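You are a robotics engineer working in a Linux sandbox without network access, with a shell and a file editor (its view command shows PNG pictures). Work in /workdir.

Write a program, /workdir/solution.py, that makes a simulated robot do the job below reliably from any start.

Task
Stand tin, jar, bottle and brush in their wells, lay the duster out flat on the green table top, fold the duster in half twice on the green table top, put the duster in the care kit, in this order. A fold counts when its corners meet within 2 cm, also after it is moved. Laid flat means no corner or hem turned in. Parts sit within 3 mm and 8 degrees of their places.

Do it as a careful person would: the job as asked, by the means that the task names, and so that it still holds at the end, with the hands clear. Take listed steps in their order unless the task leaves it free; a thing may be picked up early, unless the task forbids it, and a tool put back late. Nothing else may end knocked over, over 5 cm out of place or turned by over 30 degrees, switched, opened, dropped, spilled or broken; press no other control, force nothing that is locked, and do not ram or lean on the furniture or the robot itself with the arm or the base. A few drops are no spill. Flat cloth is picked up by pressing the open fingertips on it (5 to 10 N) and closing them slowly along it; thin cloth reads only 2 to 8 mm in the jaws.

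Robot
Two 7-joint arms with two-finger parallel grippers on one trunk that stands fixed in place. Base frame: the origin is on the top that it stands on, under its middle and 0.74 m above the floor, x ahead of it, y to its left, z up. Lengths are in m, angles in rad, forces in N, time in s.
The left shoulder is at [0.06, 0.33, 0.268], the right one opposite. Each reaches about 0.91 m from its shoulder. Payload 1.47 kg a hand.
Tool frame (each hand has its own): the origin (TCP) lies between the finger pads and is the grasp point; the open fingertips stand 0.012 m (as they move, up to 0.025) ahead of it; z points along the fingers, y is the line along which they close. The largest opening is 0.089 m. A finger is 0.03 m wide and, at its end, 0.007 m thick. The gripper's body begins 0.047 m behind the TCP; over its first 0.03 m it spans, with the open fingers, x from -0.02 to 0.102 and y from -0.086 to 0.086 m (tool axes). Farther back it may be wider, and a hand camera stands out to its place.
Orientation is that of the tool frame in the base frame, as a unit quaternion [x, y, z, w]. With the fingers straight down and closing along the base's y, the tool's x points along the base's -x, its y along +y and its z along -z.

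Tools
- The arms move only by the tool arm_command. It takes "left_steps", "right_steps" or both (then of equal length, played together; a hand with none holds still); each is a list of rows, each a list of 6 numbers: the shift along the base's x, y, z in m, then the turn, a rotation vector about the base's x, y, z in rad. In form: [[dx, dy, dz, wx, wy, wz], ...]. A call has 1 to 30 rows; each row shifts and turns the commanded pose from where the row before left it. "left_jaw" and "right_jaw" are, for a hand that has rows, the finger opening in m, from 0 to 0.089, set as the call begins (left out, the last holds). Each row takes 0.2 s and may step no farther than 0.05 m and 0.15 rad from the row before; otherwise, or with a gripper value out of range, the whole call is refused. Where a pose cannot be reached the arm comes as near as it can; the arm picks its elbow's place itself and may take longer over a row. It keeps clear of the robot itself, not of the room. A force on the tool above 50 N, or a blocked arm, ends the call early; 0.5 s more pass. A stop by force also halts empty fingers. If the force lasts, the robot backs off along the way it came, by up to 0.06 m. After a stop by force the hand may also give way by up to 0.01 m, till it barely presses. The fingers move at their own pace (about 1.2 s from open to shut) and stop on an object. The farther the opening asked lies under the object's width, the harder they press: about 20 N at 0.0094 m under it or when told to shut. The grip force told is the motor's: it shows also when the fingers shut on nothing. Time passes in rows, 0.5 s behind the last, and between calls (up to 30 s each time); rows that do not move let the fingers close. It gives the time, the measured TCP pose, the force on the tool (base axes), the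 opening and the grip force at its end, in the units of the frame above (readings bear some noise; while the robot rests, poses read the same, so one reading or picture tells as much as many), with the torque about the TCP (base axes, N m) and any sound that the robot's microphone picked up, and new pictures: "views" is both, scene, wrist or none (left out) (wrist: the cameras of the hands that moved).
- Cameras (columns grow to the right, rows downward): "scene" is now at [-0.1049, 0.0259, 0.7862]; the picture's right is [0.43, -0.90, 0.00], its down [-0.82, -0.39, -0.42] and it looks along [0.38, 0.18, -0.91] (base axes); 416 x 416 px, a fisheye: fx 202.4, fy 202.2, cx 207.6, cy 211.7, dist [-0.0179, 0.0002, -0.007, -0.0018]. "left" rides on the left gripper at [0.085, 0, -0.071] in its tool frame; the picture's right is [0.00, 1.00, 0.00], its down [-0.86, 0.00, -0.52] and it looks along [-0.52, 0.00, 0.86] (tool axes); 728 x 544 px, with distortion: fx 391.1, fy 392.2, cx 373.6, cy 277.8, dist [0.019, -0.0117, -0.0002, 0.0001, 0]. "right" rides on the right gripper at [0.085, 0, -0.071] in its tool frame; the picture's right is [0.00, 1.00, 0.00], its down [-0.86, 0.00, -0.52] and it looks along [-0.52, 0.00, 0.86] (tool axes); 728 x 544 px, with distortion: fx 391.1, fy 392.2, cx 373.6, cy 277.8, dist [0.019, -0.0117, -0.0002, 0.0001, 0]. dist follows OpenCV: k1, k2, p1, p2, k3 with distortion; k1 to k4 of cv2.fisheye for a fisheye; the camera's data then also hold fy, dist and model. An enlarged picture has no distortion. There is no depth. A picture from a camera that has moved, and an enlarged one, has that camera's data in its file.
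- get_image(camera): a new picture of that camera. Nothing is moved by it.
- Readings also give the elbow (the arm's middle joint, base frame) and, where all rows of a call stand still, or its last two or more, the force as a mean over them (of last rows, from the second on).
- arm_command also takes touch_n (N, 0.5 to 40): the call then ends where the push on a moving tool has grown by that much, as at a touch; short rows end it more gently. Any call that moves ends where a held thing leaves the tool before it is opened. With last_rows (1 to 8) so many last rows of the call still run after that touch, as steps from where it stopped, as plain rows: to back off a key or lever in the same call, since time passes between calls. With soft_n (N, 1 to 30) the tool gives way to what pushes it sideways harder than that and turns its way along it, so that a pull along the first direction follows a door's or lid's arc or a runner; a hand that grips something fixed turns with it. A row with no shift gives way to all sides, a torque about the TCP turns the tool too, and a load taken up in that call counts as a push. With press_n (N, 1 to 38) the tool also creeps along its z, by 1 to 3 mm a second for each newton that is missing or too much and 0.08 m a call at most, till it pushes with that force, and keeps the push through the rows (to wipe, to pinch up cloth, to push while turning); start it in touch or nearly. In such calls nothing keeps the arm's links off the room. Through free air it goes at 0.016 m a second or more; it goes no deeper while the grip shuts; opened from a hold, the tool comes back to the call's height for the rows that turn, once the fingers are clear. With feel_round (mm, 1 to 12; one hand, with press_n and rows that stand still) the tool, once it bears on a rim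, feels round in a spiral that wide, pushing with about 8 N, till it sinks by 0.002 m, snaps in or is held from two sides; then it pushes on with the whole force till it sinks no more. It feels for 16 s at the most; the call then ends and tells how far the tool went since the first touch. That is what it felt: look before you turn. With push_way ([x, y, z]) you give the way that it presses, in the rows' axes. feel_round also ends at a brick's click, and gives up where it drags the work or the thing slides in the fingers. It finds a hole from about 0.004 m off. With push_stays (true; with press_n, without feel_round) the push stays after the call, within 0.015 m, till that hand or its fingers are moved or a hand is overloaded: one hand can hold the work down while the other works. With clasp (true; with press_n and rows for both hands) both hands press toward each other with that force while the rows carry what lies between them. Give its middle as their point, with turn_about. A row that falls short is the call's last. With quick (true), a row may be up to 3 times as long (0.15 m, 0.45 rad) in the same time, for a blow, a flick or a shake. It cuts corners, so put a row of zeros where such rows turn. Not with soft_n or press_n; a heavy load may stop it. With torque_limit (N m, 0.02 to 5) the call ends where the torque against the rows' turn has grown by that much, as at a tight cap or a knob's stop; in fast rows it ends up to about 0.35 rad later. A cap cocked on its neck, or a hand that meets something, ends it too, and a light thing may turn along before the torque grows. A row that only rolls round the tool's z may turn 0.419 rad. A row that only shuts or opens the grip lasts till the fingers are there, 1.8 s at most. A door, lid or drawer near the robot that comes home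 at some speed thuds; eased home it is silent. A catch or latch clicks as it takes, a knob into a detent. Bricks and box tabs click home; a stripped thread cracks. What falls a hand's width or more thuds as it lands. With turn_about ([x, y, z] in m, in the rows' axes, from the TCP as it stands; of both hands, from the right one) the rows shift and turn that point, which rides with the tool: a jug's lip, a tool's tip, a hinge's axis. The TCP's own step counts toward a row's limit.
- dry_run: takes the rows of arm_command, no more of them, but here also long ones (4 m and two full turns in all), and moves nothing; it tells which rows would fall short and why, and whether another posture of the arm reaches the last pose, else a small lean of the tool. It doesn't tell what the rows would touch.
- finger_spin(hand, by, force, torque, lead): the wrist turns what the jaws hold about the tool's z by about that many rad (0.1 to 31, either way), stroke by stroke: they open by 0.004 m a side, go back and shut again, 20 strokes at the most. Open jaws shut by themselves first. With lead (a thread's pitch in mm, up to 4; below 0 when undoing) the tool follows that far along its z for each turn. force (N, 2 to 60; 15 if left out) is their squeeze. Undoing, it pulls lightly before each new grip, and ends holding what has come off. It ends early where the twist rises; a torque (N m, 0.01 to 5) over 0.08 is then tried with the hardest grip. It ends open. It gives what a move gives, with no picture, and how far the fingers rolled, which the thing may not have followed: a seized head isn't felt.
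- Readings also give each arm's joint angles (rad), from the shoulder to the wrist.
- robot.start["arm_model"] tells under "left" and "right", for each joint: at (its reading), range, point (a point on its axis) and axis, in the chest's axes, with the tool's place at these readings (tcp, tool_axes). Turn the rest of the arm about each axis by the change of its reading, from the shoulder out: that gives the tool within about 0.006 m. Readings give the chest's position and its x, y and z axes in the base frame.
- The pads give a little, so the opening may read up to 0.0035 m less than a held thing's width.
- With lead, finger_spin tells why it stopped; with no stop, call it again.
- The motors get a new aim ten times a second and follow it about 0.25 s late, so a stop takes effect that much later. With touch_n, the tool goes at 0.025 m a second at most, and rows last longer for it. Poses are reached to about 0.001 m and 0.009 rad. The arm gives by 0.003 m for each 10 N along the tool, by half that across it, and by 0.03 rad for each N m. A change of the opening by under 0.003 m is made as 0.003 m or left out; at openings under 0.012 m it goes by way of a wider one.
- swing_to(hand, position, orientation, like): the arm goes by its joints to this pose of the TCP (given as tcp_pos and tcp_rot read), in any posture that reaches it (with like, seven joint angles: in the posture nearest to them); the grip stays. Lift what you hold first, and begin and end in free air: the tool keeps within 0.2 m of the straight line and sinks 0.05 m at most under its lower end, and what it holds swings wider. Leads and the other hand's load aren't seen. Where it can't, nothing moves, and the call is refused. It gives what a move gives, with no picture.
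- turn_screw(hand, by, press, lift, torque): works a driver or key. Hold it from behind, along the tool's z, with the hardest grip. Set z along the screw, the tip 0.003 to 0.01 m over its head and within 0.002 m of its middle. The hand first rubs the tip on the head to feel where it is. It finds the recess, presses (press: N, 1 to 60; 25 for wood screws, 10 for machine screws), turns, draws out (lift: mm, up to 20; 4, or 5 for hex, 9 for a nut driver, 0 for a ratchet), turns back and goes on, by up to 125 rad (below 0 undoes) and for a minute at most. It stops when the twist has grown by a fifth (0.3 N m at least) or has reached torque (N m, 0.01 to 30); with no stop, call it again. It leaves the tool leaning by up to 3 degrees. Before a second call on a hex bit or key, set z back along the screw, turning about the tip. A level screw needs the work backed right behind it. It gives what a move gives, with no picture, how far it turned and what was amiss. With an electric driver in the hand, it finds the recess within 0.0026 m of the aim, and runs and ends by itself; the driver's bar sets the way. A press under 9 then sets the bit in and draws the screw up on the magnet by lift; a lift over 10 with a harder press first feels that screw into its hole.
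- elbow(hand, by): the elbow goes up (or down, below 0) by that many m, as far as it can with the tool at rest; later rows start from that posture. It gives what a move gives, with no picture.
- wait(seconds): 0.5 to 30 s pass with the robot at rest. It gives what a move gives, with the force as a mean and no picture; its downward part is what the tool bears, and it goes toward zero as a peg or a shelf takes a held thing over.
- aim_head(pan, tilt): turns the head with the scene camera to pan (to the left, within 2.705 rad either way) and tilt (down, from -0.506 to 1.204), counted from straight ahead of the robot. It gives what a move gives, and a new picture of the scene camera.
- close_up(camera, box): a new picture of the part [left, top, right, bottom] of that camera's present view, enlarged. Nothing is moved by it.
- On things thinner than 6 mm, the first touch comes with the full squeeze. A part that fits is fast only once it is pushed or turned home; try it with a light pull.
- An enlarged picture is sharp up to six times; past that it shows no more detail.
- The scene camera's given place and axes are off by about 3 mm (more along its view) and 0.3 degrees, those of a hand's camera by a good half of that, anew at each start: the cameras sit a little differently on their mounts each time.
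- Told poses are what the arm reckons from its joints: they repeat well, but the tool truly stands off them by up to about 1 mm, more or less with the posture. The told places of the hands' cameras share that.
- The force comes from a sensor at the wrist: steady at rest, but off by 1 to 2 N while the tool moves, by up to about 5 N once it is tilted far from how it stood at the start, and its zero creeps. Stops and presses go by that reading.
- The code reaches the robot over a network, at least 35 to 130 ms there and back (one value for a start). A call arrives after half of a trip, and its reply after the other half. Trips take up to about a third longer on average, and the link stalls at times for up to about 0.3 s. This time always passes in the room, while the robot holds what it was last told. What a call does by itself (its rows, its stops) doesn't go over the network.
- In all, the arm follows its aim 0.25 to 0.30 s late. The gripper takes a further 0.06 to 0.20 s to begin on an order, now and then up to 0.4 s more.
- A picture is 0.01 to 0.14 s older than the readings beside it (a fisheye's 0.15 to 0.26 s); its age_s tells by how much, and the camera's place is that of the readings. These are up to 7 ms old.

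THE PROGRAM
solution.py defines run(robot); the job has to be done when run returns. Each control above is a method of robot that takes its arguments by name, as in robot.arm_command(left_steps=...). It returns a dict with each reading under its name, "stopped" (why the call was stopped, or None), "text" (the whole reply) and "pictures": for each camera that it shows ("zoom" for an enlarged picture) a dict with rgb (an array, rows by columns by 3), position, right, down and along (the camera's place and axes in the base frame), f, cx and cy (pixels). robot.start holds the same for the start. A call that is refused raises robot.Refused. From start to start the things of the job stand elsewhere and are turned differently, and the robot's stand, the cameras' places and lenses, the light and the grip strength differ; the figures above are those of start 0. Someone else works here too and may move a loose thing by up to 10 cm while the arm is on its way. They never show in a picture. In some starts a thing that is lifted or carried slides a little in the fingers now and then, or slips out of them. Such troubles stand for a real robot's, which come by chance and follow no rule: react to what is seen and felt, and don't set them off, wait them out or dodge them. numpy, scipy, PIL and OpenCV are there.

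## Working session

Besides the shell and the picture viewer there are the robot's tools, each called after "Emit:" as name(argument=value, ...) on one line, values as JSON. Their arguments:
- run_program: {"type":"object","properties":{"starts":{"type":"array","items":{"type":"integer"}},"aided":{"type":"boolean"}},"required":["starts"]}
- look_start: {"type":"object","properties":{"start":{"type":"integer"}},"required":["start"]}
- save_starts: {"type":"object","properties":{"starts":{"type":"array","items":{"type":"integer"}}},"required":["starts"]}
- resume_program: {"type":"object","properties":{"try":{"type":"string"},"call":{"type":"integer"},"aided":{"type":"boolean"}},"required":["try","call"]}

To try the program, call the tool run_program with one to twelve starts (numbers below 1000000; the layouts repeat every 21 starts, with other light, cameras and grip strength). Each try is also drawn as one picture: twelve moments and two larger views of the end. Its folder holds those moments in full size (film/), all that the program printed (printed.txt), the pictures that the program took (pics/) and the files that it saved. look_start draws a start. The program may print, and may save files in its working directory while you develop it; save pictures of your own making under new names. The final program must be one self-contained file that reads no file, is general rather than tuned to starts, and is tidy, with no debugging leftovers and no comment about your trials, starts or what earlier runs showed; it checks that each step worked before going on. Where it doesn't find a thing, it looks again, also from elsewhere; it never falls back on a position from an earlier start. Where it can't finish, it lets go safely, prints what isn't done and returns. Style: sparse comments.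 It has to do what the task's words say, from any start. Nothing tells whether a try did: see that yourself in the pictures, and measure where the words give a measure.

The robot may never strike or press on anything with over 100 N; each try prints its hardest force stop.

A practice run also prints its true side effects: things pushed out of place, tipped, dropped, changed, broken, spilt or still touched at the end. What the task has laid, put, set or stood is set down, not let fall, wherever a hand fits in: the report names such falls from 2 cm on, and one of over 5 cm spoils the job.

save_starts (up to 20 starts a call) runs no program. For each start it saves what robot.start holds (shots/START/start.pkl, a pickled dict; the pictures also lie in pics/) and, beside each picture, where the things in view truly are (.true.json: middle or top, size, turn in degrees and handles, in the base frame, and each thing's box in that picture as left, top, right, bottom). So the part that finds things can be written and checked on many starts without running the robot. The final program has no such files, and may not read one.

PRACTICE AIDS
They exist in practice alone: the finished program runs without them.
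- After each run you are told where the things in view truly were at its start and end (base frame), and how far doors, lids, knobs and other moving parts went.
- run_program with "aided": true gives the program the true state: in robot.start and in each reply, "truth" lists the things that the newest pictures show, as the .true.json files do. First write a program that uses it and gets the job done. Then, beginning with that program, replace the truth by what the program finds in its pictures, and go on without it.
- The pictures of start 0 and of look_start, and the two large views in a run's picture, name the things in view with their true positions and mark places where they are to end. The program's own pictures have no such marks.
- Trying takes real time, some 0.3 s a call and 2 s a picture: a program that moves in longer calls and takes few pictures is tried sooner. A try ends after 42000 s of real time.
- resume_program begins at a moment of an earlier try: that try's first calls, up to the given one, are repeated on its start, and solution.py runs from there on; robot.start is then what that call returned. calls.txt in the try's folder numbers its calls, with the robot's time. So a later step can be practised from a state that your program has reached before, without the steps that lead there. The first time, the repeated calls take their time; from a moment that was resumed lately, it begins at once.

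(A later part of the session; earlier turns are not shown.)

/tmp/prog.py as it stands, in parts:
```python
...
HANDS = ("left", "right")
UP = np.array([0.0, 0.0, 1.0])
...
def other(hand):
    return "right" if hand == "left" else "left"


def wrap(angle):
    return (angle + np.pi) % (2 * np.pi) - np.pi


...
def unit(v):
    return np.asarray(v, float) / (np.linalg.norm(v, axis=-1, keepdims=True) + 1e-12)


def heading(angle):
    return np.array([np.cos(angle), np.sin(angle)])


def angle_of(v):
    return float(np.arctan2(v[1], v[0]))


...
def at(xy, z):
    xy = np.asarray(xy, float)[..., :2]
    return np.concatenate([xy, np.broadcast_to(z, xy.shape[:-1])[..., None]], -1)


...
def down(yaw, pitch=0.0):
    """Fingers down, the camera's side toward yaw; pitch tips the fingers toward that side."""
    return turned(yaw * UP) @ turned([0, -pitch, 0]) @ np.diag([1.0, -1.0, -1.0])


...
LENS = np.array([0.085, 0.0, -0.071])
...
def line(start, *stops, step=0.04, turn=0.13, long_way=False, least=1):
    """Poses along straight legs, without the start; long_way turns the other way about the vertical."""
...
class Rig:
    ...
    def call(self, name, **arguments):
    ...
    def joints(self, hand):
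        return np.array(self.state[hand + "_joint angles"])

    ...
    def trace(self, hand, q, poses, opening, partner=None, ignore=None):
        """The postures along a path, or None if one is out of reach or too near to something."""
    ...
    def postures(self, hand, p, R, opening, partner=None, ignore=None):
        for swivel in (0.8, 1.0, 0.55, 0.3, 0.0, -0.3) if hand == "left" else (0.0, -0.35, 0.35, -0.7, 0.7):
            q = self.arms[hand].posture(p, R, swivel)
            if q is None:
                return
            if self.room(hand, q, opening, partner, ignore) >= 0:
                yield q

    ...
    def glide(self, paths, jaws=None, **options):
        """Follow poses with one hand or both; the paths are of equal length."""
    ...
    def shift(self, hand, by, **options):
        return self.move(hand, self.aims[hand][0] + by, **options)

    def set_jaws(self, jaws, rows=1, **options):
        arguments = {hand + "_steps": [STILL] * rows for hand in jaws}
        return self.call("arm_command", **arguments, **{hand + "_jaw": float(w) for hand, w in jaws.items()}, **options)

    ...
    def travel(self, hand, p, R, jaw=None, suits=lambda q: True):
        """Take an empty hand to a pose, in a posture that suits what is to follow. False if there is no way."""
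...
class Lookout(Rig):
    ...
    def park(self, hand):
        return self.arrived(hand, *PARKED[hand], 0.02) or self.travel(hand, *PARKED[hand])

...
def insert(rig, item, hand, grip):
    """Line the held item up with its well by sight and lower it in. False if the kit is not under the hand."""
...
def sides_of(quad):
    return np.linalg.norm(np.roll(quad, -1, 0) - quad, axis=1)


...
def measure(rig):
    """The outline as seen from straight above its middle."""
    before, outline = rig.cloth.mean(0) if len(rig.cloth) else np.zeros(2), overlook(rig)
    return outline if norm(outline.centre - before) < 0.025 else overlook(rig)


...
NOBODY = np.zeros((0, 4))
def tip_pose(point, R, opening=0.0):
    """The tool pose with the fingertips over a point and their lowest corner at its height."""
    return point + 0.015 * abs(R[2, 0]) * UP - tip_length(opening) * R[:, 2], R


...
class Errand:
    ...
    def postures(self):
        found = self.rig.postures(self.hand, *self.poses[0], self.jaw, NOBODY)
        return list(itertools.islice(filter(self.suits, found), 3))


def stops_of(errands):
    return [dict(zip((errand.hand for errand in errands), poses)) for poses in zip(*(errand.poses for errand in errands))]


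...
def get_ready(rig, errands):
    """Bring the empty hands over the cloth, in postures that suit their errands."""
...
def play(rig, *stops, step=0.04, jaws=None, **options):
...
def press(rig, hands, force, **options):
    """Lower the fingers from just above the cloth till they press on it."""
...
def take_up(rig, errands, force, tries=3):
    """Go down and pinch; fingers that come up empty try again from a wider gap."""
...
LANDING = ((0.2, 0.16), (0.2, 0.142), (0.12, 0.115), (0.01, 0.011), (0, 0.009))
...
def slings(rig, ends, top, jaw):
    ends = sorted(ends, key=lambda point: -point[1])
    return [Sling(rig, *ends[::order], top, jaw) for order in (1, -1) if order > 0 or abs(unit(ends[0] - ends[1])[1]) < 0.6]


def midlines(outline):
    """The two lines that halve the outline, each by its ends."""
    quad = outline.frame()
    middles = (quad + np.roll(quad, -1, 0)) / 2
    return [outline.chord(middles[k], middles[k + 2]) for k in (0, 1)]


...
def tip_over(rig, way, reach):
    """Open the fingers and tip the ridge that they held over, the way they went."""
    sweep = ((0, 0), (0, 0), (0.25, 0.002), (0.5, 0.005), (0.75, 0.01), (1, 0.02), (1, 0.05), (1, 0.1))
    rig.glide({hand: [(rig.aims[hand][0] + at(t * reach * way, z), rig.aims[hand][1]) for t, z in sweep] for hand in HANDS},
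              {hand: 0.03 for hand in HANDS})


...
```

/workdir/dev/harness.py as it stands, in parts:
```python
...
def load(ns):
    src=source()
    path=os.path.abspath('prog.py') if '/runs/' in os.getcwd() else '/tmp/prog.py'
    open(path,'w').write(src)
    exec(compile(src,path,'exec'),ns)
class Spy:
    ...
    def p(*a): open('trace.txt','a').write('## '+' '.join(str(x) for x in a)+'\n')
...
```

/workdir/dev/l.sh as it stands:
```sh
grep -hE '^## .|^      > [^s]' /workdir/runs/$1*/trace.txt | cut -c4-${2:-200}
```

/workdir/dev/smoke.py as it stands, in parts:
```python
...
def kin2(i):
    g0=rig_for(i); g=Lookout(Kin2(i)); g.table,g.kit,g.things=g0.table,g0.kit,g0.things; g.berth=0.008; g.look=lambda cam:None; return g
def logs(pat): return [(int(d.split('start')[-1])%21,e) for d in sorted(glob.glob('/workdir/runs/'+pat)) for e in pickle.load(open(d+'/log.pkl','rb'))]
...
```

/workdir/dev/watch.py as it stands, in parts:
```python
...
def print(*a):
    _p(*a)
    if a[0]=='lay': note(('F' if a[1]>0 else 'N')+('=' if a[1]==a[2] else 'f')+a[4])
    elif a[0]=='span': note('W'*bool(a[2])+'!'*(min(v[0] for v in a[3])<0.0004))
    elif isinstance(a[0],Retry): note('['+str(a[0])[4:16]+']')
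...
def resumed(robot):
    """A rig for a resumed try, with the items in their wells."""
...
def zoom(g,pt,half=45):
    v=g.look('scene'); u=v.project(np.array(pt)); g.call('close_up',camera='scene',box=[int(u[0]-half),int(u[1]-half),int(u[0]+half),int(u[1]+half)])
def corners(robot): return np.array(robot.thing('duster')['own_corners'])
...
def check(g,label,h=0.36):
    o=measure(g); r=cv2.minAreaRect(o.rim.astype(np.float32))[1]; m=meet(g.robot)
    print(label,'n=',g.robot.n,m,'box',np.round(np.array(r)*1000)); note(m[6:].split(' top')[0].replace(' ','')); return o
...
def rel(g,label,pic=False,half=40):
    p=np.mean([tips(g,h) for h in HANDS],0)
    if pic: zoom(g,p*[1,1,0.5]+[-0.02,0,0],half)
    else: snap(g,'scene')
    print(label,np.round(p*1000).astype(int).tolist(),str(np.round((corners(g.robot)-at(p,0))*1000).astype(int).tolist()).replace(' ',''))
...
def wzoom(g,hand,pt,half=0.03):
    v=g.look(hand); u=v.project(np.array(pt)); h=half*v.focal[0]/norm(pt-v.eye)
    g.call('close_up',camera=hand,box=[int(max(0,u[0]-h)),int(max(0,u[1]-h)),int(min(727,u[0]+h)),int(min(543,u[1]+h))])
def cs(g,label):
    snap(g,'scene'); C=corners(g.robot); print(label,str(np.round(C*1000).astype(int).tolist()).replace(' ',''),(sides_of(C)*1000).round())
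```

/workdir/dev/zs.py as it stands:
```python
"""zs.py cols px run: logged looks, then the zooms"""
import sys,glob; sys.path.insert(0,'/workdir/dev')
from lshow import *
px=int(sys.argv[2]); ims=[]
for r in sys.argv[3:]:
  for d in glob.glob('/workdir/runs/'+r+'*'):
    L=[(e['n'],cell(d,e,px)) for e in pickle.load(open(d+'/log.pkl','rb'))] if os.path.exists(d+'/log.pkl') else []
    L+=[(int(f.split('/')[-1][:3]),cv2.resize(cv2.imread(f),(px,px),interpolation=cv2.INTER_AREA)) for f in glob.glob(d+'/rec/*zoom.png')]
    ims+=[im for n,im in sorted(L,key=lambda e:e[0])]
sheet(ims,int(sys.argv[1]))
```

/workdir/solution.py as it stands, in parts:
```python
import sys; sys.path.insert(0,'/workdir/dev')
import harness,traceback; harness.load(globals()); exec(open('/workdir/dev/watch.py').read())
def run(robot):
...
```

View /workdir/viz/m.png

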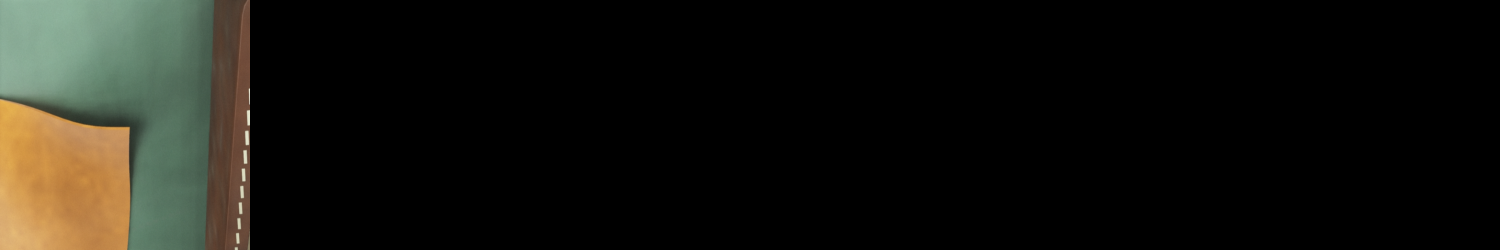

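```bash
cd /workdir && cat > /tmp/t4.py <<'EOF'
exec(open('/workdir/dev/smoke.py').read().split("if __name__")[0])
for d in ['061_start5','061_start2','061_start0','061_start3','061_start19','049_start4']:
    L=pickle.load(open('/workdir/runs/'+d+'/log.pkl','rb')); print(d)
    for e in L:
        t=e['truth']; C=np.array(t['own_corners'])
        held=[f"{int(cdist([m[1]],C[:,:2]).argmin())}({cdist([m[1]],C[:,:2]).min()*1000:.0f})" for m in e['marks']]
        print('  ',e['n'],t['lies_open'],'z',(C[:,2]*1000).astype(int).tolist(),(sides_of(C)*1000).astype(int).tolist(),' '.join(held),e['note'])
EOF
python /tmp/t4.py
```

```text
061_start5
   96 0.19 z [1, 3, 1, 51] [108, 170, 187, 101] 2(28)  l1.4
   114 0.45 z [1, 10, 1, 1] [132, 214, 219, 164] 3(19) 2(21) 2(21)  NfCB l2.2 r0.0 r2.5 s205 
   151 0.87 z [4, 8, 23, 16] [292, 266, 203, 277] 0(19) 1(22) 1(22)  NfCB l1.4 r0.0 r2.2 s239 W
   172 0.98 z [4, 1, 9, 1] [284, 295, 285, 285]  
061_start2
   113 0.2 z [1, 1, 1, 21] [131, 153, 196, 118] 2(21)  l1.6
   133 0.5 z [3, 1, 1, 2] [251, 154, 201, 230] 3(97) 0(34) 0(34)  N=BB l1.6 r0.0 r2.0 s243 
   160 0.48 z [1, 6, 1, 15] [204, 205, 94, 277] 2(60) 1(22)  NfBB l6.0w r1.6 s244 
   188 0.46 z [1, 24, 8, 1] [178, 269, 196, 235] 3(24) 0(22)  N=BB l2.0 r1.2 s245 
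   226 0.31 z [1, 1, 1, 1] [172, 41, 222, 285] 3(29) 2(18)  NfBB l1.6 r1.6 s211 
   257 0.3 z [15, 25, 1, 19] [137, 73, 256, 271] 3(10)  l2.4
   277 0.46 z [1, 1, 2, 15] [39, 172, 266, 269] 2(24) 3(26) 2(23)  NfBB l0.0 r2.0 l2.0 s224 
   307 0.88 z [1, 23, 14, 2] [265, 266, 268, 280] 0(25) 3(28)  NfBB l2.0 r6.0w s245 W
   326 0.94 z [15, 1, 1, 10] [274, 285, 287, 289] 0(23) 3(27)  N=BB l2.0 r1.6 s244 W
   352 0.94 z [20, 1, 1, 8] [279, 285, 289, 288]  
061_start0
   102 0.19 z [3, 1, 1, 39] [106, 132, 177, 88] 2(17) 2(17)  l0.4 l1.5
   131 0.42 z [21, 1, 1, 1] [225, 211, 216, 166] 0(28) 1(13) 0(28)  NfBB l0.0 r7.7 l2.0 s234 
   164 0.87 z [27, 1, 8, 1] [259, 233, 275, 243] 0(13) 1(10)  N=DB l2.0 r5.5w s246 W
   190 0.86 z [26, 1, 7, 1] [262, 245, 291, 231] 0(3) 1(7)  N=CB l2.0 r5.5w s239 W
   205 0.9 z [26, 1, 7, 1] [262, 244, 288, 247] 0(5) 1(5)  N=DB l2.4 r2.9 s245 W
   224 0.87 z [24, 2, 7, 1] [268, 242, 292, 231] 0(2) 1(12)  N=DB l5.9w r2.9 s243 W
   243 0.9 z [21, 1, 7, 1] [271, 246, 291, 270] 0(23) 1(7)  N=DB l1.5 r2.9 s244 W
   261 0.89 z [16, 2, 7, 1] [274, 245, 291, 247] 3(25) 2(19)  NfBC l2.0 r6.4w s241 W
   301 0.81 z [-2, -90, 1, 14] [273, 215, 290, 268] 0(29) 3(14)  N=CB l6.4w r5.9w s239 !
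   350 0.41 z [1, 1, 1, 18] [244, 202, 222, 204] 2(18)  l1.5
   369 0.37 z [1, 9, 12, 1] [206, 147, 178, 164] 3(46) 0(15)  F=BB l2.0 r2.0 s224 
   397 0.77 z [3, 1, 7, 4] [248, 262, 193, 238] 3(44) 0(32)  NfBB l9.2 r8.4w s243 W
   412 0.77 z [14, 15, 1, 11] [264, 272, 181, 244] 3(60) 0(34) 3(60)  N=DB l0.0 r7.3w l2.4 s243 W
   442 0.81 z [11, 15, 1, 2] [275, 270, 189, 246] 3(46) 0(31)  N=DB l2.4 r2.0 s241 W
   461 0.74 z [11, 15, 1, 2] [274, 185, 162, 248] 3(45) 0(29)  N=DB l2.4 r1.5 s241 W
   478 0.78 z [17, 15, 4, 2] [274, 217, 155, 250] 3(43) 0(28)  N=DB l2.4 r1.5 s240 W
061_start3
   95 0.19 z [5, 1, 1, 19] [118, 132, 186, 112] 2(23)  l0.0 [arms cannot ]
   109 0.19 z [5, 1, 1, 28] [115, 137, 183, 121] 2(28)  l6.8w
   131 0.37 z [1, 1, 1, 24] [79, 180, 164, 91] 2(35) 0(52)  F=BB l6.4w r1.6 s245 
   161 0.45 z [1, 1, 1, 1] [148, 247, 162, 226] 3(60) 0(26) 0(26)  FfBB l5.2w r0.0 r6.0w s248 
   185 0.76 z [15, 5, 3, 1] [256, 282, 170, 262] 2(22) 1(26)  N=BB l2.0 r2.0 s245 W
   205 0.97 z [12, 1, 2, 1] [286, 289, 274, 290]  
061_start19
   120 0.21 z [3, 1, 1, 26] [115, 160, 189, 115] 2(25) 2(25)  r0.0 r1.9 [arms cannot ]
   147 0.23 z [6, 1, 11, 6] [112, 159, 175, 119] 2(23)  r1.9 [arms cannot ]
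   166 0.24 z [6, 1, 10, 2] [111, 166, 182, 121] 0(52)  l6.4w
   205 0.43 z [4, 2, 3, 9] [187, 148, 97, 229] 2(18)  x x x x x l1.6
   222 0.43 z [1, 2, 8, 17] [136, 212, 273, 65] 3(90) 2(22)  F=BB l9.0 r5.8w s246 
   252 0.61 z [1, 22, 26, 15] [246, 211, 273, 78] 0(25) 1(10)  N=DB l1.6 r1.6 s247 W
   275 0.98 z [1, 26, 1, 1] [264, 280, 294, 291] 3(23) 2(25)  NfDB l5.8w r1.6 s245 W
   306 0.99 z [12, 1, 5, 15] [282, 295, 279, 282] 0(21) 1(21)  NfDB l1.6 r1.6 s245 W
   333 0.98 z [1, 15, 1, 3] [279, 279, 291, 285]  
049_start4
   103 0.25 z [1, 1, 1, 1] [105, 146, 181, 143] 0(35)  l3.1
   117 0.22 z [1, 2, 1, 1] [110, 148, 98, 239] 2(31)  l2.0
   137 0.37 z [5, 1, 1, 13] [92, 244, 141, 138] 2(24) 1(24)  l2.7 r4.8 s235
   171 0.45 z [1, 1, 1, 1] [109, 245, 87, 208] 2(23) 0(40)  l2.4 r2.0 s255
   205 0.83 z [8, 4, 5, 1] [275, 277, 171, 249] 2(33) 1(29)  l1.7 r0.0
   236 0.85 z [7, 1, 1, 1] [277, 264, 183, 253] 2(36) 1(30)  l2.0 r2.0 s216
   262 0.84 z [7, 3, 10, 1] [265, 272, 227, 244] 1(38) 0(39)  l2.0 r2.4 s206
   293 0.91 z [8, 1, 1, 1] [265, 290, 231, 247] 2(35) 3(32)  x l1.7 r0.7
   313 0.86 z [7, 1, 1, 2] [276, 284, 206, 240] 2(34) 3(47)  x l2.4 r7.5 s235
   339 0.81 z [1, 1, 5, 1] [280, 291, 259, 142] 1(37) 0(28)  l1.4 r2.0 s218
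   367 0.88 z [6, 1, 3, 1] [267, 276, 214, 244] 3(45) 2(16)  stroke
   384 0.89 z [6, 1, 1, 3] [270, 280, 218, 243] 1(20) 0(41)  l1.7 r2.4 s342
   423 0.33 z [1, 1, 1, 1] [221, 146, 142, 252] 2(35)  l2.7
   443 0.28 z [1, 13, 1, 6] [117, 257, 248, 113] 0(46) 2(37)  x l2.7 r2.4 s339
   480 0.28 z [1, 1, 1, 1] [252, 133, 159, 223] 1(48)  l3.1
   497 0.37 z [10, 1, 7, 1] [218, 215, 167, 160] 2(39) 0(43)  l3.7 r10.9 s251
```

```bash
cd /workdir && cat > dev/x3.py <<'EOF'
import sys; sys.path.insert(0,'/workdir/dev')
import harness,traceback; harness.load(globals()); exec(open('/workdir/dev/watch.py').read())
def run(robot):
    robot,g=resumed(robot); g.berth=0.008
    try:
        cs(g,'start'); C=corners(robot); mid=C.mean(0); g.park('right')
        for k in (3,0,2):
            out=unit((C[k]-mid)[:2]); spot=C[k,:2]
            def peek():
                for yaw in (0.0,-0.8,0.8):
                    if g.travel('left',at(spot-0.05*heading(yaw),0.07),down(yaw,0.0),0.089): wzoom(g,'left',C[k]); return
            peek()
            if not any(g.travel('left',*tip_pose(at(spot-0.012*out,0.06),down(yaw)),0.0) for yaw in (0,-0.8,0.8)): continue
            R=g.aims['left'][1]; g.set_jaws({'left':0.0})
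            path=line(g.aims['left'],tip_pose(at(spot-0.012*out,0.012),R),step=0.01)
            if not g.trace('left',g.joints('left'),path,0.0): print('no room'); continue
            g.glide({'left':path},touch_n=5)
            press(g,['left'],10); cs(g,'pressed'); g.call('wait',seconds=8); g.shift('left',0.06*UP,step=0.01); cs(g,'lifted')
            peek()
    except Exception: print('CRASH',traceback.format_exc()[-400:].replace('\n',' '))
EOF
cp dev/x3.py solution.py
```

```text
(no output)
```

Emit:
resume_program(try="061_start5", call=172, aided=true)

```text
start 5: the program ran to its end; ended at 354 s after 34 calls; force stops 0; side effects: none; picture: runs/077_start5/film.png
truly, at the start (base frame, m): care kit middle [0.451, -0.152, 0.015], turned 96.0 degrees; horsehair brush middle [0.203, -0.195, 0.018], turned -158.0 degrees; balm tin middle [0.214, 0.024, 0.014], turned 112.0 degrees; wax jar middle [0.287, -0.357, 0.021], turned 123.0 degrees; lotion bottle middle [0.178, -0.054, 0.042], turned 41.0 degrees; duster middle [0.343, 0.28, 0.02], its own corners [[0.384, 0.165, 0.001], [0.379, 0.273, 0.003], [0.252, 0.386, 0.001], [0.374, 0.253, 0.051]], 19% lying open; green table top top [0.25, 0.062, 0.0], turned 0.0 degrees; care kit top [0.446, -0.101, 0.005], turned 96.0 degrees
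truly, at the end (base frame, m): care kit middle [0.451, -0.151, 0.015], turned 96.0 degrees; horsehair brush middle [0.46, -0.249, 0.03], turned -174.0 degrees; balm tin middle [0.522, -0.231, 0.026], turned 52.0 degrees; wax jar middle [0.395, -0.234, 0.033], turned 135.0 degrees; lotion bottle middle [0.398, -0.28, 0.054], turned 70.0 degrees; duster middle [0.364, 0.19, 0.001], its own corners [[0.233, 0.342, 0.004], [0.204, 0.058, 0.001], [0.5, 0.033, 0.005], [0.519, 0.32, 0.001]], 98% lying open; green table top top [0.25, 0.062, 0.0], turned 0.0 degrees; care kit top [0.446, -0.101, 0.005], turned 96.0 degrees
```

```bash
cd /workdir && dev/l.sh 077; python dev/zs.py 6 250 077
```

```text
start [[233,341,4],[204,58,1],[498,34,9],[518,319,1]] [284. 295. 286. 286.]
pressed [[233,342,4],[204,58,1],[498,34,9],[521,320,0]] [285. 295. 287. 289.]
lifted [[233,342,4],[204,58,1],[498,34,9],[519,320,1]] [285. 295. 287. 287.]
pressed [[233,342,4],[204,58,1],[501,33,0],[519,320,1]] [285. 298. 288. 287.]
lifted [[233,342,4],[204,58,1],[500,33,5],[519,320,1]] [285. 297. 288. 287.]
```

View /workdir/viz/m.png

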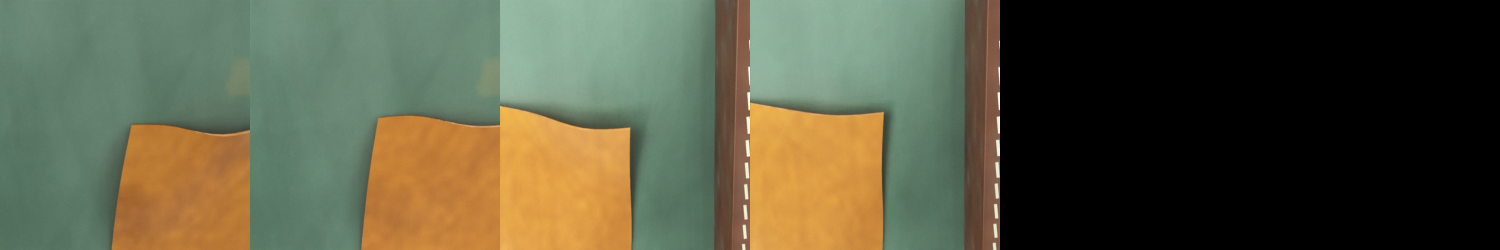

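```bash
cd /workdir && for r in 062 063 064 065 066 067 068; do echo == $r; dev/l.sh $r 150 | grep -vE '^look|touch|^   >' | head -12; done; python dev/lshow.py 6 240 062 063
```

```text
== 062
pinched n= 13 [0.002, 0.002]
F1 n= 18 pairs [14, 29] all 304 top 0.025 box [309. 148.]
pinched n= 32 [0.0031]
F2 n= 39 pairs [44, 24] all 77 top 0.039 box [180. 155.]
pinched n= 48 [0.0044]
PK n= 60 pairs [41, 14] all 63 top 0.054 box [180. 114.]
== 063
pinched n= 13 [0.0022, 0.0022]
F1 n= 18 pairs [9, 8] all 296 top 0.015 box [305. 150.]
pinched n= 28 [0.0029]
F2 n= 34 pairs [7, 19] all 29 top 0.027 box [150. 169.]
pinched n= 43 [0.0115]
PK n= 54 pairs [19, 9] all 38 top 0.042 box [135.  64.]
== 064
[[0.233, 0.341, 0.004], [0.204, 0.058, 0.001], [0.498, 0.034, 0.009], [0.518, 0.319, 0.001]]
ready False
== 065
[[0.246, -0.019, 0.004], [0.244, 0.266, 0.001], [0.531, 0.28, 0.001], [0.538, -0.005, 0.001]]
ready False
pinched n= 11 [0.0024, 0.0]
pinched n= 18 [0.002]
[[0.501, -0.005, 0.005], [0.507, 0.257, 0.013], [0.507, 0.302, 0.001], [0.505, 0.011, 0.0]]
F1 n= 28 pairs [20, 52] all 306 top 0.024 box [307. 147.]
[[0.516, 0.001, 0.01], [0.52, 0.265, 0.003], [0.553, 0.305, 0.001], [0.512, 0.018, 0.001]]
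== 066
[[0.246, -0.019, 0.004], [0.244, 0.266, 0.001], [0.531, 0.28, 0.001], [0.538, -0.005, 0.001]]
pinched n= 13 [0.0, 0.002]
pinched n= 20 [0.0027]
[[0.25, -0.004, 0.005], [0.282, 0.282, 0.001], [0.268, 0.258, 0.023], [0.283, -0.009, 0.006]]
F1 n= 30 pairs [43, 29] all 293 top 0.016 box [307. 147.]
[[0.228, 0.0, 0.004], [0.282, 0.282, 0.001], [0.261, 0.263, 0.006], [0.27, -0.011, 0.003]]
== 067
over [390, 135, 60] [[-144,-154,4],[-146,131,1],[141,145,1],[148,-140,1]] 
pinched n= 12 [0.002, 0.002]
pinch [390, 135, 2] [[-126,-153,4],[-127,134,1],[125,147,1],[132,-142,1]] 
s0 [389, 134, 38] [[-117,-149,5],[-116,134,1],[117,146,1],[122,-141,1]] 
s1 [390, 135, 155] [[-9,-150,23],[-4,133,26],[5,142,20],[-4,-141,24]] 
s2 [285, 120, 158] [[-1,-146,22],[10,139,37],[22,150,33],[3,-137,23]] 
s3 [325, 120, 112] [[-25,-148,1],[-14,134,10],[2,140,1],[-24,-127,1]] 
s4 [435, 120, 8] [[-132,-148,4],[-120,127,1],[-72,142,1],[-128,-138,1]] 
s5 [450, 120, 8] [[-132,-149,5],[-123,128,1],[-72,140,1],[-129,-141,1]] 
F1 n= 29 pairs [9, 51] all 295 top 0.017 box [147. 297.]
over [385, 116, 50] [[-67,-145,5],[-58,132,1],[-8,144,1],[-64,-137,1]] 
pinched n= 41 [0.0027]
== 068
over [364, 188, 60] [[-131,153,4],[-160,-130,1],[134,-154,9],[154,131,1]] 
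pinched n= 12 [0.0022, 0.0022]
pinch [365, 188, 2] [[-114,156,3],[-142,-133,1],[117,-153,10],[137,135,1]] 
s0 [363, 188, 38] [[-104,153,3],[-132,-133,1],[107,-150,10],[125,134,1]] 
s1 [364, 188, 155] [[-8,145,26],[-22,-141,21],[-9,-143,21],[-3,138,30]] 
s2 [290, 180, 156] [[-21,147,34],[-19,-139,22],[-5,-142,22],[-16,142,35]] 
s3 [330, 180, 111] [[-20,148,3],[-28,-142,1],[-21,-142,1],[-12,146,3]] 
s4 [440, 180, 8] [[-127,144,13],[-133,-144,1],[-127,-144,1],[-121,142,10]] 
s5 [455, 180, 8] [[-127,142,15],[-131,-147,1],[-127,-147,1],[-122,141,11]] 
F1 n= 29 pairs [6, 4] all 288 top 0.016 box [150. 303.]
over [386, 179, 49] [[-58,143,15],[-63,-145,2],[-59,-145,1],[-54,142,11]] 
pinched n= 39 [0.0101]
```

View /workdir/viz/m.png

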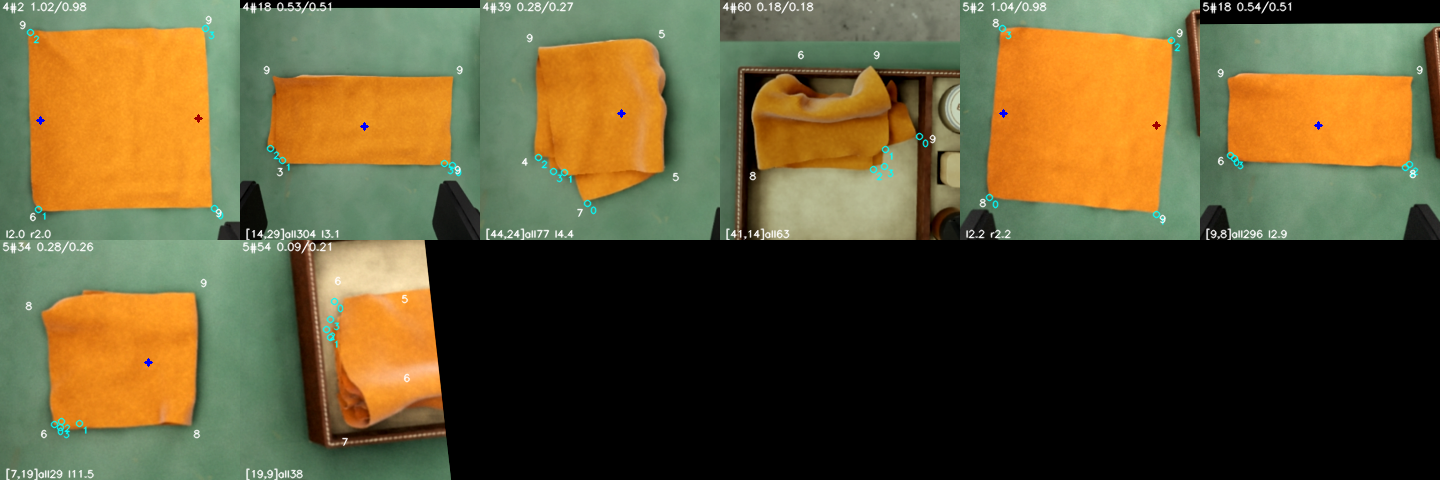

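```bash
cd /workdir && python - <<'EOF'
import json
T=json.load(open('shots/5/pics/000_scene.true.json')); T=T if isinstance(T,list) else T.get('things',T)
print([t for t in T if t['name']=='duster'])
exec(open('/workdir/dev/smoke.py').read().split("if __name__")[0])
S=np.array([sides_of(np.array(e['truth']['own_corners'])) for i,e in logs('0[4-7]*') if e['truth']]).ravel() if 0 else []
out=[]
for d in sorted(glob.glob('/workdir/runs/0[3-7]*')):
    if os.path.exists(d+'/log.pkl') if (os:=__import__('os')) else 0:
        for e in pickle.load(open(d+'/log.pkl','rb')):
            if e.get('truth'): out+=list(sides_of(np.array(e['truth']['own_corners'])))
out=np.array(out)*1000; print(np.histogram(out[out>274],np.arange(274,306,2)))
EOF
```

```text
[{'name': 'duster', 'centre': [0.343, 0.28, 0.02], 'corners': [[0.308, 0.415, 0.012], [0.252, 0.386, 0.001], [0.379, 0.163, 0.015], [0.384, 0.165, 0.001]], 'top_z': 0.063, 'own_corners': [[0.384, 0.165, 0.001], [0.379, 0.273, 0.003], [0.252, 0.386, 0.001], [0.374, 0.253, 0.051]], 'lies_open': 0.19, 'box': [170, 157, 226, 176]}]
(array([25, 24, 31, 18, 34, 64, 42, 34, 31, 18, 10,  0,  0,  0,  0]), array([274, 276, 278, 280, 282, 284, 286, 288, 290, 292, 294, 296, 298, 300, 302, 304]))
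```

```bash
cd /workdir && cat > dev/x3.py <<'EOF'
import sys; sys.path.insert(0,'/workdir/dev')
import harness,traceback; harness.load(globals()); exec(open('/workdir/dev/watch.py').read())
def run(robot):
    robot,g=resumed(robot); g.berth=0.008
    try:
        cs(g,'start'); C=corners(robot); mid=C.mean(0); g.park('right')
        for k,plan in ((3,[(12,10,0),(28,10,0),(44,10,0),(20,30,0),(20,10,20)]),(2,[(12,10,15),(28,10,0),(44,10,0),(12,30,0)])):
            out=unit((C[k]-mid)[:2]); spot=C[k,:2]; y0=wrap(2*(angle_of(out)+np.pi/2))/2
            if not any(g.travel('left',*tip_pose(at(spot-0.012*out,0.06),down(yaw)),0.0) for yaw in (y0,0,-0.8,0.8)): continue
            R=g.aims['left'][1]; g.set_jaws({'left':0.0})
            for d,f,t in plan:
                path=line(g.aims['left'],tip_pose(at(spot-d/1000*out,0.03),R),tip_pose(at(spot-d/1000*out,0.008),R),step=0.01)
                if not g.trace('left',g.joints('left'),path,0.0): print('no room'); continue
                g.glide({'left':path},touch_n=5)
                press(g,['left'],f)
                if t: g.call('wait',seconds=t)
                g.shift('left',0.025*UP,step=0.01); cs(g,f'{k} {d} {f} {t}')
            g.shift('left',0.05*UP)
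    except Exception: print('CRASH',traceback.format_exc()[-400:].replace('\n',' '))
EOF
cp dev/x3.py solution.py
```

```text
(no output)
```

Emit:
resume_program(try="061_start5", call=172, aided=true)

```text
start 5: the program ran to its end; ended at 415 s after 58 calls; force stops 0; side effects: none; picture: runs/078_start5/film.png
truly, at the start (base frame, m): care kit middle [0.451, -0.152, 0.015], turned 96.0 degrees; horsehair brush middle [0.203, -0.195, 0.018], turned -158.0 degrees; balm tin middle [0.214, 0.024, 0.014], turned 112.0 degrees; wax jar middle [0.287, -0.357, 0.021], turned 123.0 degrees; lotion bottle middle [0.178, -0.054, 0.042], turned 41.0 degrees; duster middle [0.343, 0.28, 0.02], its own corners [[0.384, 0.165, 0.001], [0.379, 0.273, 0.003], [0.252, 0.386, 0.001], [0.374, 0.253, 0.051]], 19% lying open; green table top top [0.25, 0.062, 0.0], turned 0.0 degrees; care kit top [0.446, -0.101, 0.005], turned 96.0 degrees
truly, at the end (base frame, m): care kit middle [0.451, -0.151, 0.015], turned 96.0 degrees; horsehair brush middle [0.46, -0.249, 0.03], turned -174.0 degrees; balm tin middle [0.522, -0.231, 0.026], turned 52.0 degrees; wax jar middle [0.395, -0.234, 0.033], turned 135.0 degrees; lotion bottle middle [0.398, -0.28, 0.054], turned 70.0 degrees; duster middle [0.37, 0.189, 0.001], its own corners [[0.24, 0.342, 0.004], [0.21, 0.057, 0.001], [0.505, 0.031, 0.003], [0.525, 0.32, 0.001]], 99% lying open; green table top top [0.25, 0.062, 0.0], turned 0.0 degrees; care kit top [0.446, -0.101, 0.005], turned 96.0 degrees
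```

```bash
cd /workdir && dev/l.sh 078
```

```text
start [[233,341,4],[204,58,1],[498,34,9],[518,319,1]] [284. 295. 286. 286.]
3 12 10 0 [[233,341,4],[204,58,1],[498,34,9],[519,320,1]] [284. 295. 287. 287.]
3 28 10 0 [[233,342,4],[204,58,1],[498,34,9],[520,320,1]] [285. 295. 287. 288.]
3 44 10 0 [[235,343,4],[204,58,1],[498,34,9],[521,320,1]] [287. 295. 287. 287.]
3 20 30 0 [[239,345,4],[205,61,1],[497,33,9],[523,320,1]] [286. 293. 288. 285.]
3 20 10 20 [[239,345,4],[205,61,1],[497,32,9],[525,320,1]] [286. 294. 289. 287.]
2 12 10 15 [[239,345,4],[205,61,1],[500,32,6],[525,320,1]] [286. 296. 289. 287.]
2 28 10 0 [[239,345,4],[206,60,1],[502,32,5],[525,320,1]] [287. 297. 289. 287.]
2 44 10 0 [[240,344,4],[208,59,1],[502,32,5],[525,320,1]] [287. 295. 289. 286.]
2 12 30 0 [[240,342,4],[210,57,1],[505,31,3],[525,320,1]] [287. 296. 290. 286.]
```

```bash
cd /workdir && cat > dev/x3.py <<'EOF'
import sys; sys.path.insert(0,'/workdir/dev')
import harness,traceback; harness.load(globals()); exec(open('/workdir/dev/watch.py').read())
def run(robot):
    robot,g=resumed(robot); g.berth=0.008; g.mounts['left']=np.array([-1.5,-0.1,-0.2,-0.7,0.1,0.1])/1000
    try:
        o=measure(g); ends=min(midlines(o),key=lambda e:abs(e[0,0]-e[1,0])); way=np.array([1.,0])
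        E=slings(g,ends,0.008,0.04)[0].plan(np.array([0.48,0.19]),way,LANDING); assert get_ready(g,E)
        take_up(g,E,5); S=stops_of(E); play(g,*S[3:-5],step=0.02); rel(g,'hang')
        C=corners(robot)
        for k in (0,1): zoom(g,(C[k]+C[3-k])/2+0.02*UP,22)
        play(g,*S[-5:-1],step=0.02); rel(g,'landed'); tip_over(g,way,0.025); g.cloth=np.array([[0.42,0.19]]); check(g,'F1'); cs(g,'end')
    except Exception: print('CRASH',traceback.format_exc()[-400:].replace('\n',' '))
EOF
cp dev/x3.py solution.py
```

```text
(no output)
```

Emit:
resume_program(try="078_start5", call=230, aided=true)

```text
start 5: the program ran to its end; ended at 459 s after 25 calls; force stops 0; side effects: none; picture: runs/079_start5/film.png
truly, at the start (base frame, m): care kit middle [0.451, -0.152, 0.015], turned 96.0 degrees; horsehair brush middle [0.203, -0.195, 0.018], turned -158.0 degrees; balm tin middle [0.214, 0.024, 0.014], turned 112.0 degrees; wax jar middle [0.287, -0.357, 0.021], turned 123.0 degrees; lotion bottle middle [0.178, -0.054, 0.042], turned 41.0 degrees; duster middle [0.343, 0.28, 0.02], its own corners [[0.384, 0.165, 0.001], [0.379, 0.273, 0.003], [0.252, 0.386, 0.001], [0.374, 0.253, 0.051]], 19% lying open; green table top top [0.25, 0.062, 0.0], turned 0.0 degrees; care kit top [0.446, -0.101, 0.005], turned 96.0 degrees
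truly, at the end (base frame, m): care kit middle [0.451, -0.151, 0.015], turned 96.0 degrees; horsehair brush middle [0.46, -0.249, 0.03], turned -174.0 degrees; balm tin middle [0.522, -0.231, 0.026], turned 52.0 degrees; wax jar middle [0.395, -0.234, 0.033], turned 135.0 degrees; lotion bottle middle [0.398, -0.28, 0.054], turned 70.0 degrees; duster middle [0.418, 0.189, 0.002], its own corners [[0.353, 0.332, 0.011], [0.348, 0.043, 0.003], [0.351, 0.041, 0.001], [0.355, 0.332, 0.01]], 50% lying open; green table top top [0.25, 0.062, 0.0], turned 0.0 degrees; care kit top [0.446, -0.101, 0.005], turned 96.0 degrees
```

```bash
cd /workdir && dev/l.sh 079; python dev/zs.py 5 300 079
```

```text
look n=2 area 1.039 sides [286 294 287 285] 0.99 (array([8., 2., 2., 5.]), array([291., 294.]), array([295., 297.]))
look n=4 area 1.039 sides [285 292 289 283] 0.99 (array([8., 1., 1., 6.]), array([291., 294.]), array([296., 297.]))
pinched n= 12 [0.0022, 0.0022]
hang [279, 189, 158] [[-9,142,29],[-10,-144,23],[0,-146,23],[-7,139,30]]
landed [480, 190, 9] [[-127,142,12],[-132,-148,2],[-129,-149,1],[-125,142,10]]
look n=24 area 0.534 sides [141 290 145 297] 0.5 
F1 n= 24 pairs [2, 4] all 291 top 0.013 box [148. 301.]
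end [[353,332,11],[348,43,3],[351,41,1],[355,332,10]] [289.   4. 291.   2.]
```

View /workdir/viz/m.png

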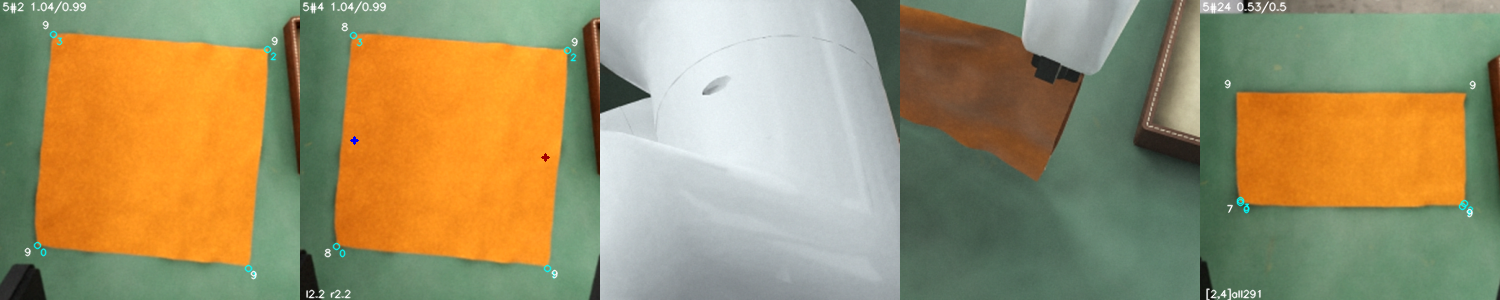

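```bash
cd /workdir && cat > dev/x3.py <<'EOF'
import sys; sys.path.insert(0,'/workdir/dev')
import harness,traceback; harness.load(globals()); exec(open('/workdir/dev/watch.py').read())
def run(robot):
    robot,g=resumed(robot); g.berth=0.008; g.mounts['left']=np.array([-1.5,-0.1,-0.2,-0.7,0.1,0.1])/1000
    try:
        cs(g,'start'); c=corners(robot).mean(0)
        for hand,look,el in (('right',0.8,0.45),('right',0.2,0.35),('right',1.3,0.5),('right',0.8,0.8)):
            g.park(other(hand)); d=np.r_[np.cos(el)*heading(look),-np.sin(el)]; eye=c-0.15*d
            ok=False
            for pitch in (0.55,0.35,0.15,0.0):
                R=down(look+np.pi,-pitch); p=eye-R@LENS
                if g.travel(hand,p,R,0.089): ok=True; break
            print(hand,look,el,ok,pitch,p)
            if ok: wzoom(g,hand,c,0.05)
    except Exception: print('CRASH',traceback.format_exc()[-400:].replace('\n',' '))
EOF
cp dev/x3.py solution.py; python - <<'EOF'
exec(open('/workdir/dev/smoke.py').read().split("if __name__")[0])
g=kin2(5); c=np.array([0.377,0.034,0.004])
for hand in HANDS:
  for look in (-0.6,0.2,0.8,1.3):
    for el in (0.35,0.5,0.8):
        d=np.r_[np.cos(el)*heading(look),-np.sin(el)]; eye=c-0.15*d; out=''
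        for pitch in (0.55,0.35,0.15,0.0):
            R=down(look+np.pi,-pitch); p=eye-R@LENS
            ax=R@np.array([-0.52,0,0.86])
            out+=f' {pitch}:'+('Y' if next(g.postures(hand,p,R,0.089,NOBODY),None) is not None else 'n')+f'({np.degrees(np.arccos(ax@d)):.0f},z{p[2]:.3f})'
        print(hand,look,el,out)
EOF
```

```text
left -0.6 0.35  0.55:Y(5,z0.039) 0.35:Y(18,z0.018) 0.15:n(30,z-0.002) 0.0:n(38,z-0.016)
left -0.6 0.5  0.55:Y(nan,z0.060) 0.35:Y(8,z0.038) 0.15:Y(21,z0.018) 0.0:n(30,z0.005)
left -0.6 0.8  0.55:Y(18,z0.096) 0.35:Y(4,z0.074) 0.15:Y(nan,z0.054) 0.0:Y(12,z0.041)
left 0.2 0.35  0.55:n(5,z0.039) 0.35:n(18,z0.018) 0.15:n(30,z-0.002) 0.0:n(38,z-0.016)
left 0.2 0.5  0.55:Y(nan,z0.060) 0.35:n(8,z0.038) 0.15:n(21,z0.018) 0.0:n(30,z0.005)
left 0.2 0.8  0.55:Y(18,z0.096) 0.35:Y(4,z0.074) 0.15:Y(nan,z0.054) 0.0:Y(12,z0.041)
left 0.8 0.35  0.55:Y(5,z0.039) 0.35:Y(18,z0.018) 0.15:n(30,z-0.002) 0.0:n(38,z-0.016)
left 0.8 0.5  0.55:Y(nan,z0.060) 0.35:Y(8,z0.038) 0.15:Y(21,z0.018) 0.0:n(30,z0.005)
left 0.8 0.8  0.55:Y(18,z0.096) 0.35:Y(4,z0.074) 0.15:Y(nan,z0.054) 0.0:Y(12,z0.041)
left 1.3 0.35  0.55:n(5,z0.039) 0.35:n(18,z0.018) 0.15:n(30,z-0.002) 0.0:n(38,z-0.016)
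left 1.3 0.5  0.55:Y(nan,z0.060) 0.35:n(8,z0.038) 0.15:n(21,z0.018) 0.0:n(30,z0.005)
left 1.3 0.8  0.55:Y(18,z0.096) 0.35:Y(4,z0.074) 0.15:Y(nan,z0.054) 0.0:Y(12,z0.041)
right -0.6 0.35  0.55:Y(5,z0.039) 0.35:Y(18,z0.018) 0.15:n(30,z-0.002) 0.0:n(38,z-0.016)
right -0.6 0.5  0.55:Y(nan,z0.060) 0.35:Y(8,z0.038) 0.15:Y(21,z0.018) 0.0:n(30,z0.005)
right -0.6 0.8  0.55:Y(18,z0.096) 0.35:Y(4,z0.074) 0.15:Y(nan,z0.054) 0.0:Y(12,z0.041)
right 0.2 0.35  0.55:n(5,z0.039) 0.35:n(18,z0.018) 0.15:n(30,z-0.002) 0.0:n(38,z-0.016)
right 0.2 0.5  0.55:Y(nan,z0.060) 0.35:n(8,z0.038) 0.15:n(21,z0.018) 0.0:n(30,z0.005)
right 0.2 0.8  0.55:Y(18,z0.096) 0.35:Y(4,z0.074) 0.15:Y(nan,z0.054) 0.0:Y(12,z0.041)
right 0.8 0.35  0.55:Y(5,z0.039) 0.35:Y(18,z0.018) 0.15:n(30,z-0.002) 0.0:n(38,z-0.016)
right 0.8 0.5  0.55:Y(nan,z0.060) 0.35:Y(8,z0.038) 0.15:Y(21,z0.018) 0.0:n(30,z0.005)
right 0.8 0.8  0.55:Y(18,z0.096) 0.35:Y(4,z0.074) 0.15:Y(nan,z0.054) 0.0:Y(12,z0.041)
right 1.3 0.35  0.55:n(5,z0.039) 0.35:n(18,z0.018) 0.15:n(30,z-0.002) 0.0:n(38,z-0.016)
right 1.3 0.5  0.55:Y(nan,z0.060) 0.35:n(8,z0.038) 0.15:n(21,z0.018) 0.0:n(30,z0.005)
right 1.3 0.8  0.55:Y(18,z0.096) 0.35:Y(4,z0.074) 0.15:Y(nan,z0.054) 0.0:Y(12,z0.041)<stdin>:10: RuntimeWarning: invalid value encountered in arccos
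```

```bash
cd /workdir && sed -i "s/for hand,look,el in (.*):/for hand,look,el in (('left',0.8,0.35),('left',-0.6,0.35),('left',0.8,0.7),('right',1.3,0.5)):/" dev/x3.py && cp dev/x3.py solution.py
```

```text
(no output)
```

Emit:
resume_program(try="074_start5", call=225, aided=true)

```text
start 5: the program ran to its end; ended at 467 s after 31 calls; force stops 0; side effects: none; picture: runs/080_start5/film.png
truly, at the start (base frame, m): care kit middle [0.451, -0.152, 0.015], turned 96.0 degrees; horsehair brush middle [0.203, -0.195, 0.018], turned -158.0 degrees; balm tin middle [0.214, 0.024, 0.014], turned 112.0 degrees; wax jar middle [0.287, -0.357, 0.021], turned 123.0 degrees; lotion bottle middle [0.178, -0.054, 0.042], turned 41.0 degrees; duster middle [0.343, 0.28, 0.02], its own corners [[0.384, 0.165, 0.001], [0.379, 0.273, 0.003], [0.252, 0.386, 0.001], [0.374, 0.253, 0.051]], 19% lying open; green table top top [0.25, 0.062, 0.0], turned 0.0 degrees; care kit top [0.446, -0.101, 0.005], turned 96.0 degrees
truly, at the end (base frame, m): care kit middle [0.451, -0.151, 0.015], turned 96.0 degrees; lotion bottle middle [0.398, -0.28, 0.054], turned 70.0 degrees; duster middle [0.439, 0.099, 0.003], its own corners [[0.379, 0.027, 0.001], [0.364, 0.034, 0.001], [0.365, 0.034, 0.011], [0.398, 0.039, 0.002]], 26% lying open; green table top top [0.25, 0.062, 0.0], turned 0.0 degrees
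```

```bash
cd /workdir && dev/l.sh 080; python dev/zs.py 4 380 080
```

```text
start [[379,27,1],[364,34,1],[365,34,11],[398,39,2]] [17. 10. 35. 22.]
left 0.8 0.35 True 0.55 [0.3547 0.011  0.0391]
left -0.6 0.35 True 0.55 [0.3506 0.0512 0.0391]
left 0.8 0.7 True 0.55 [0.3729 0.0298 0.0843]
right 1.3 0.5 True 0.55 [0.3706 0.0122 0.0596]
```

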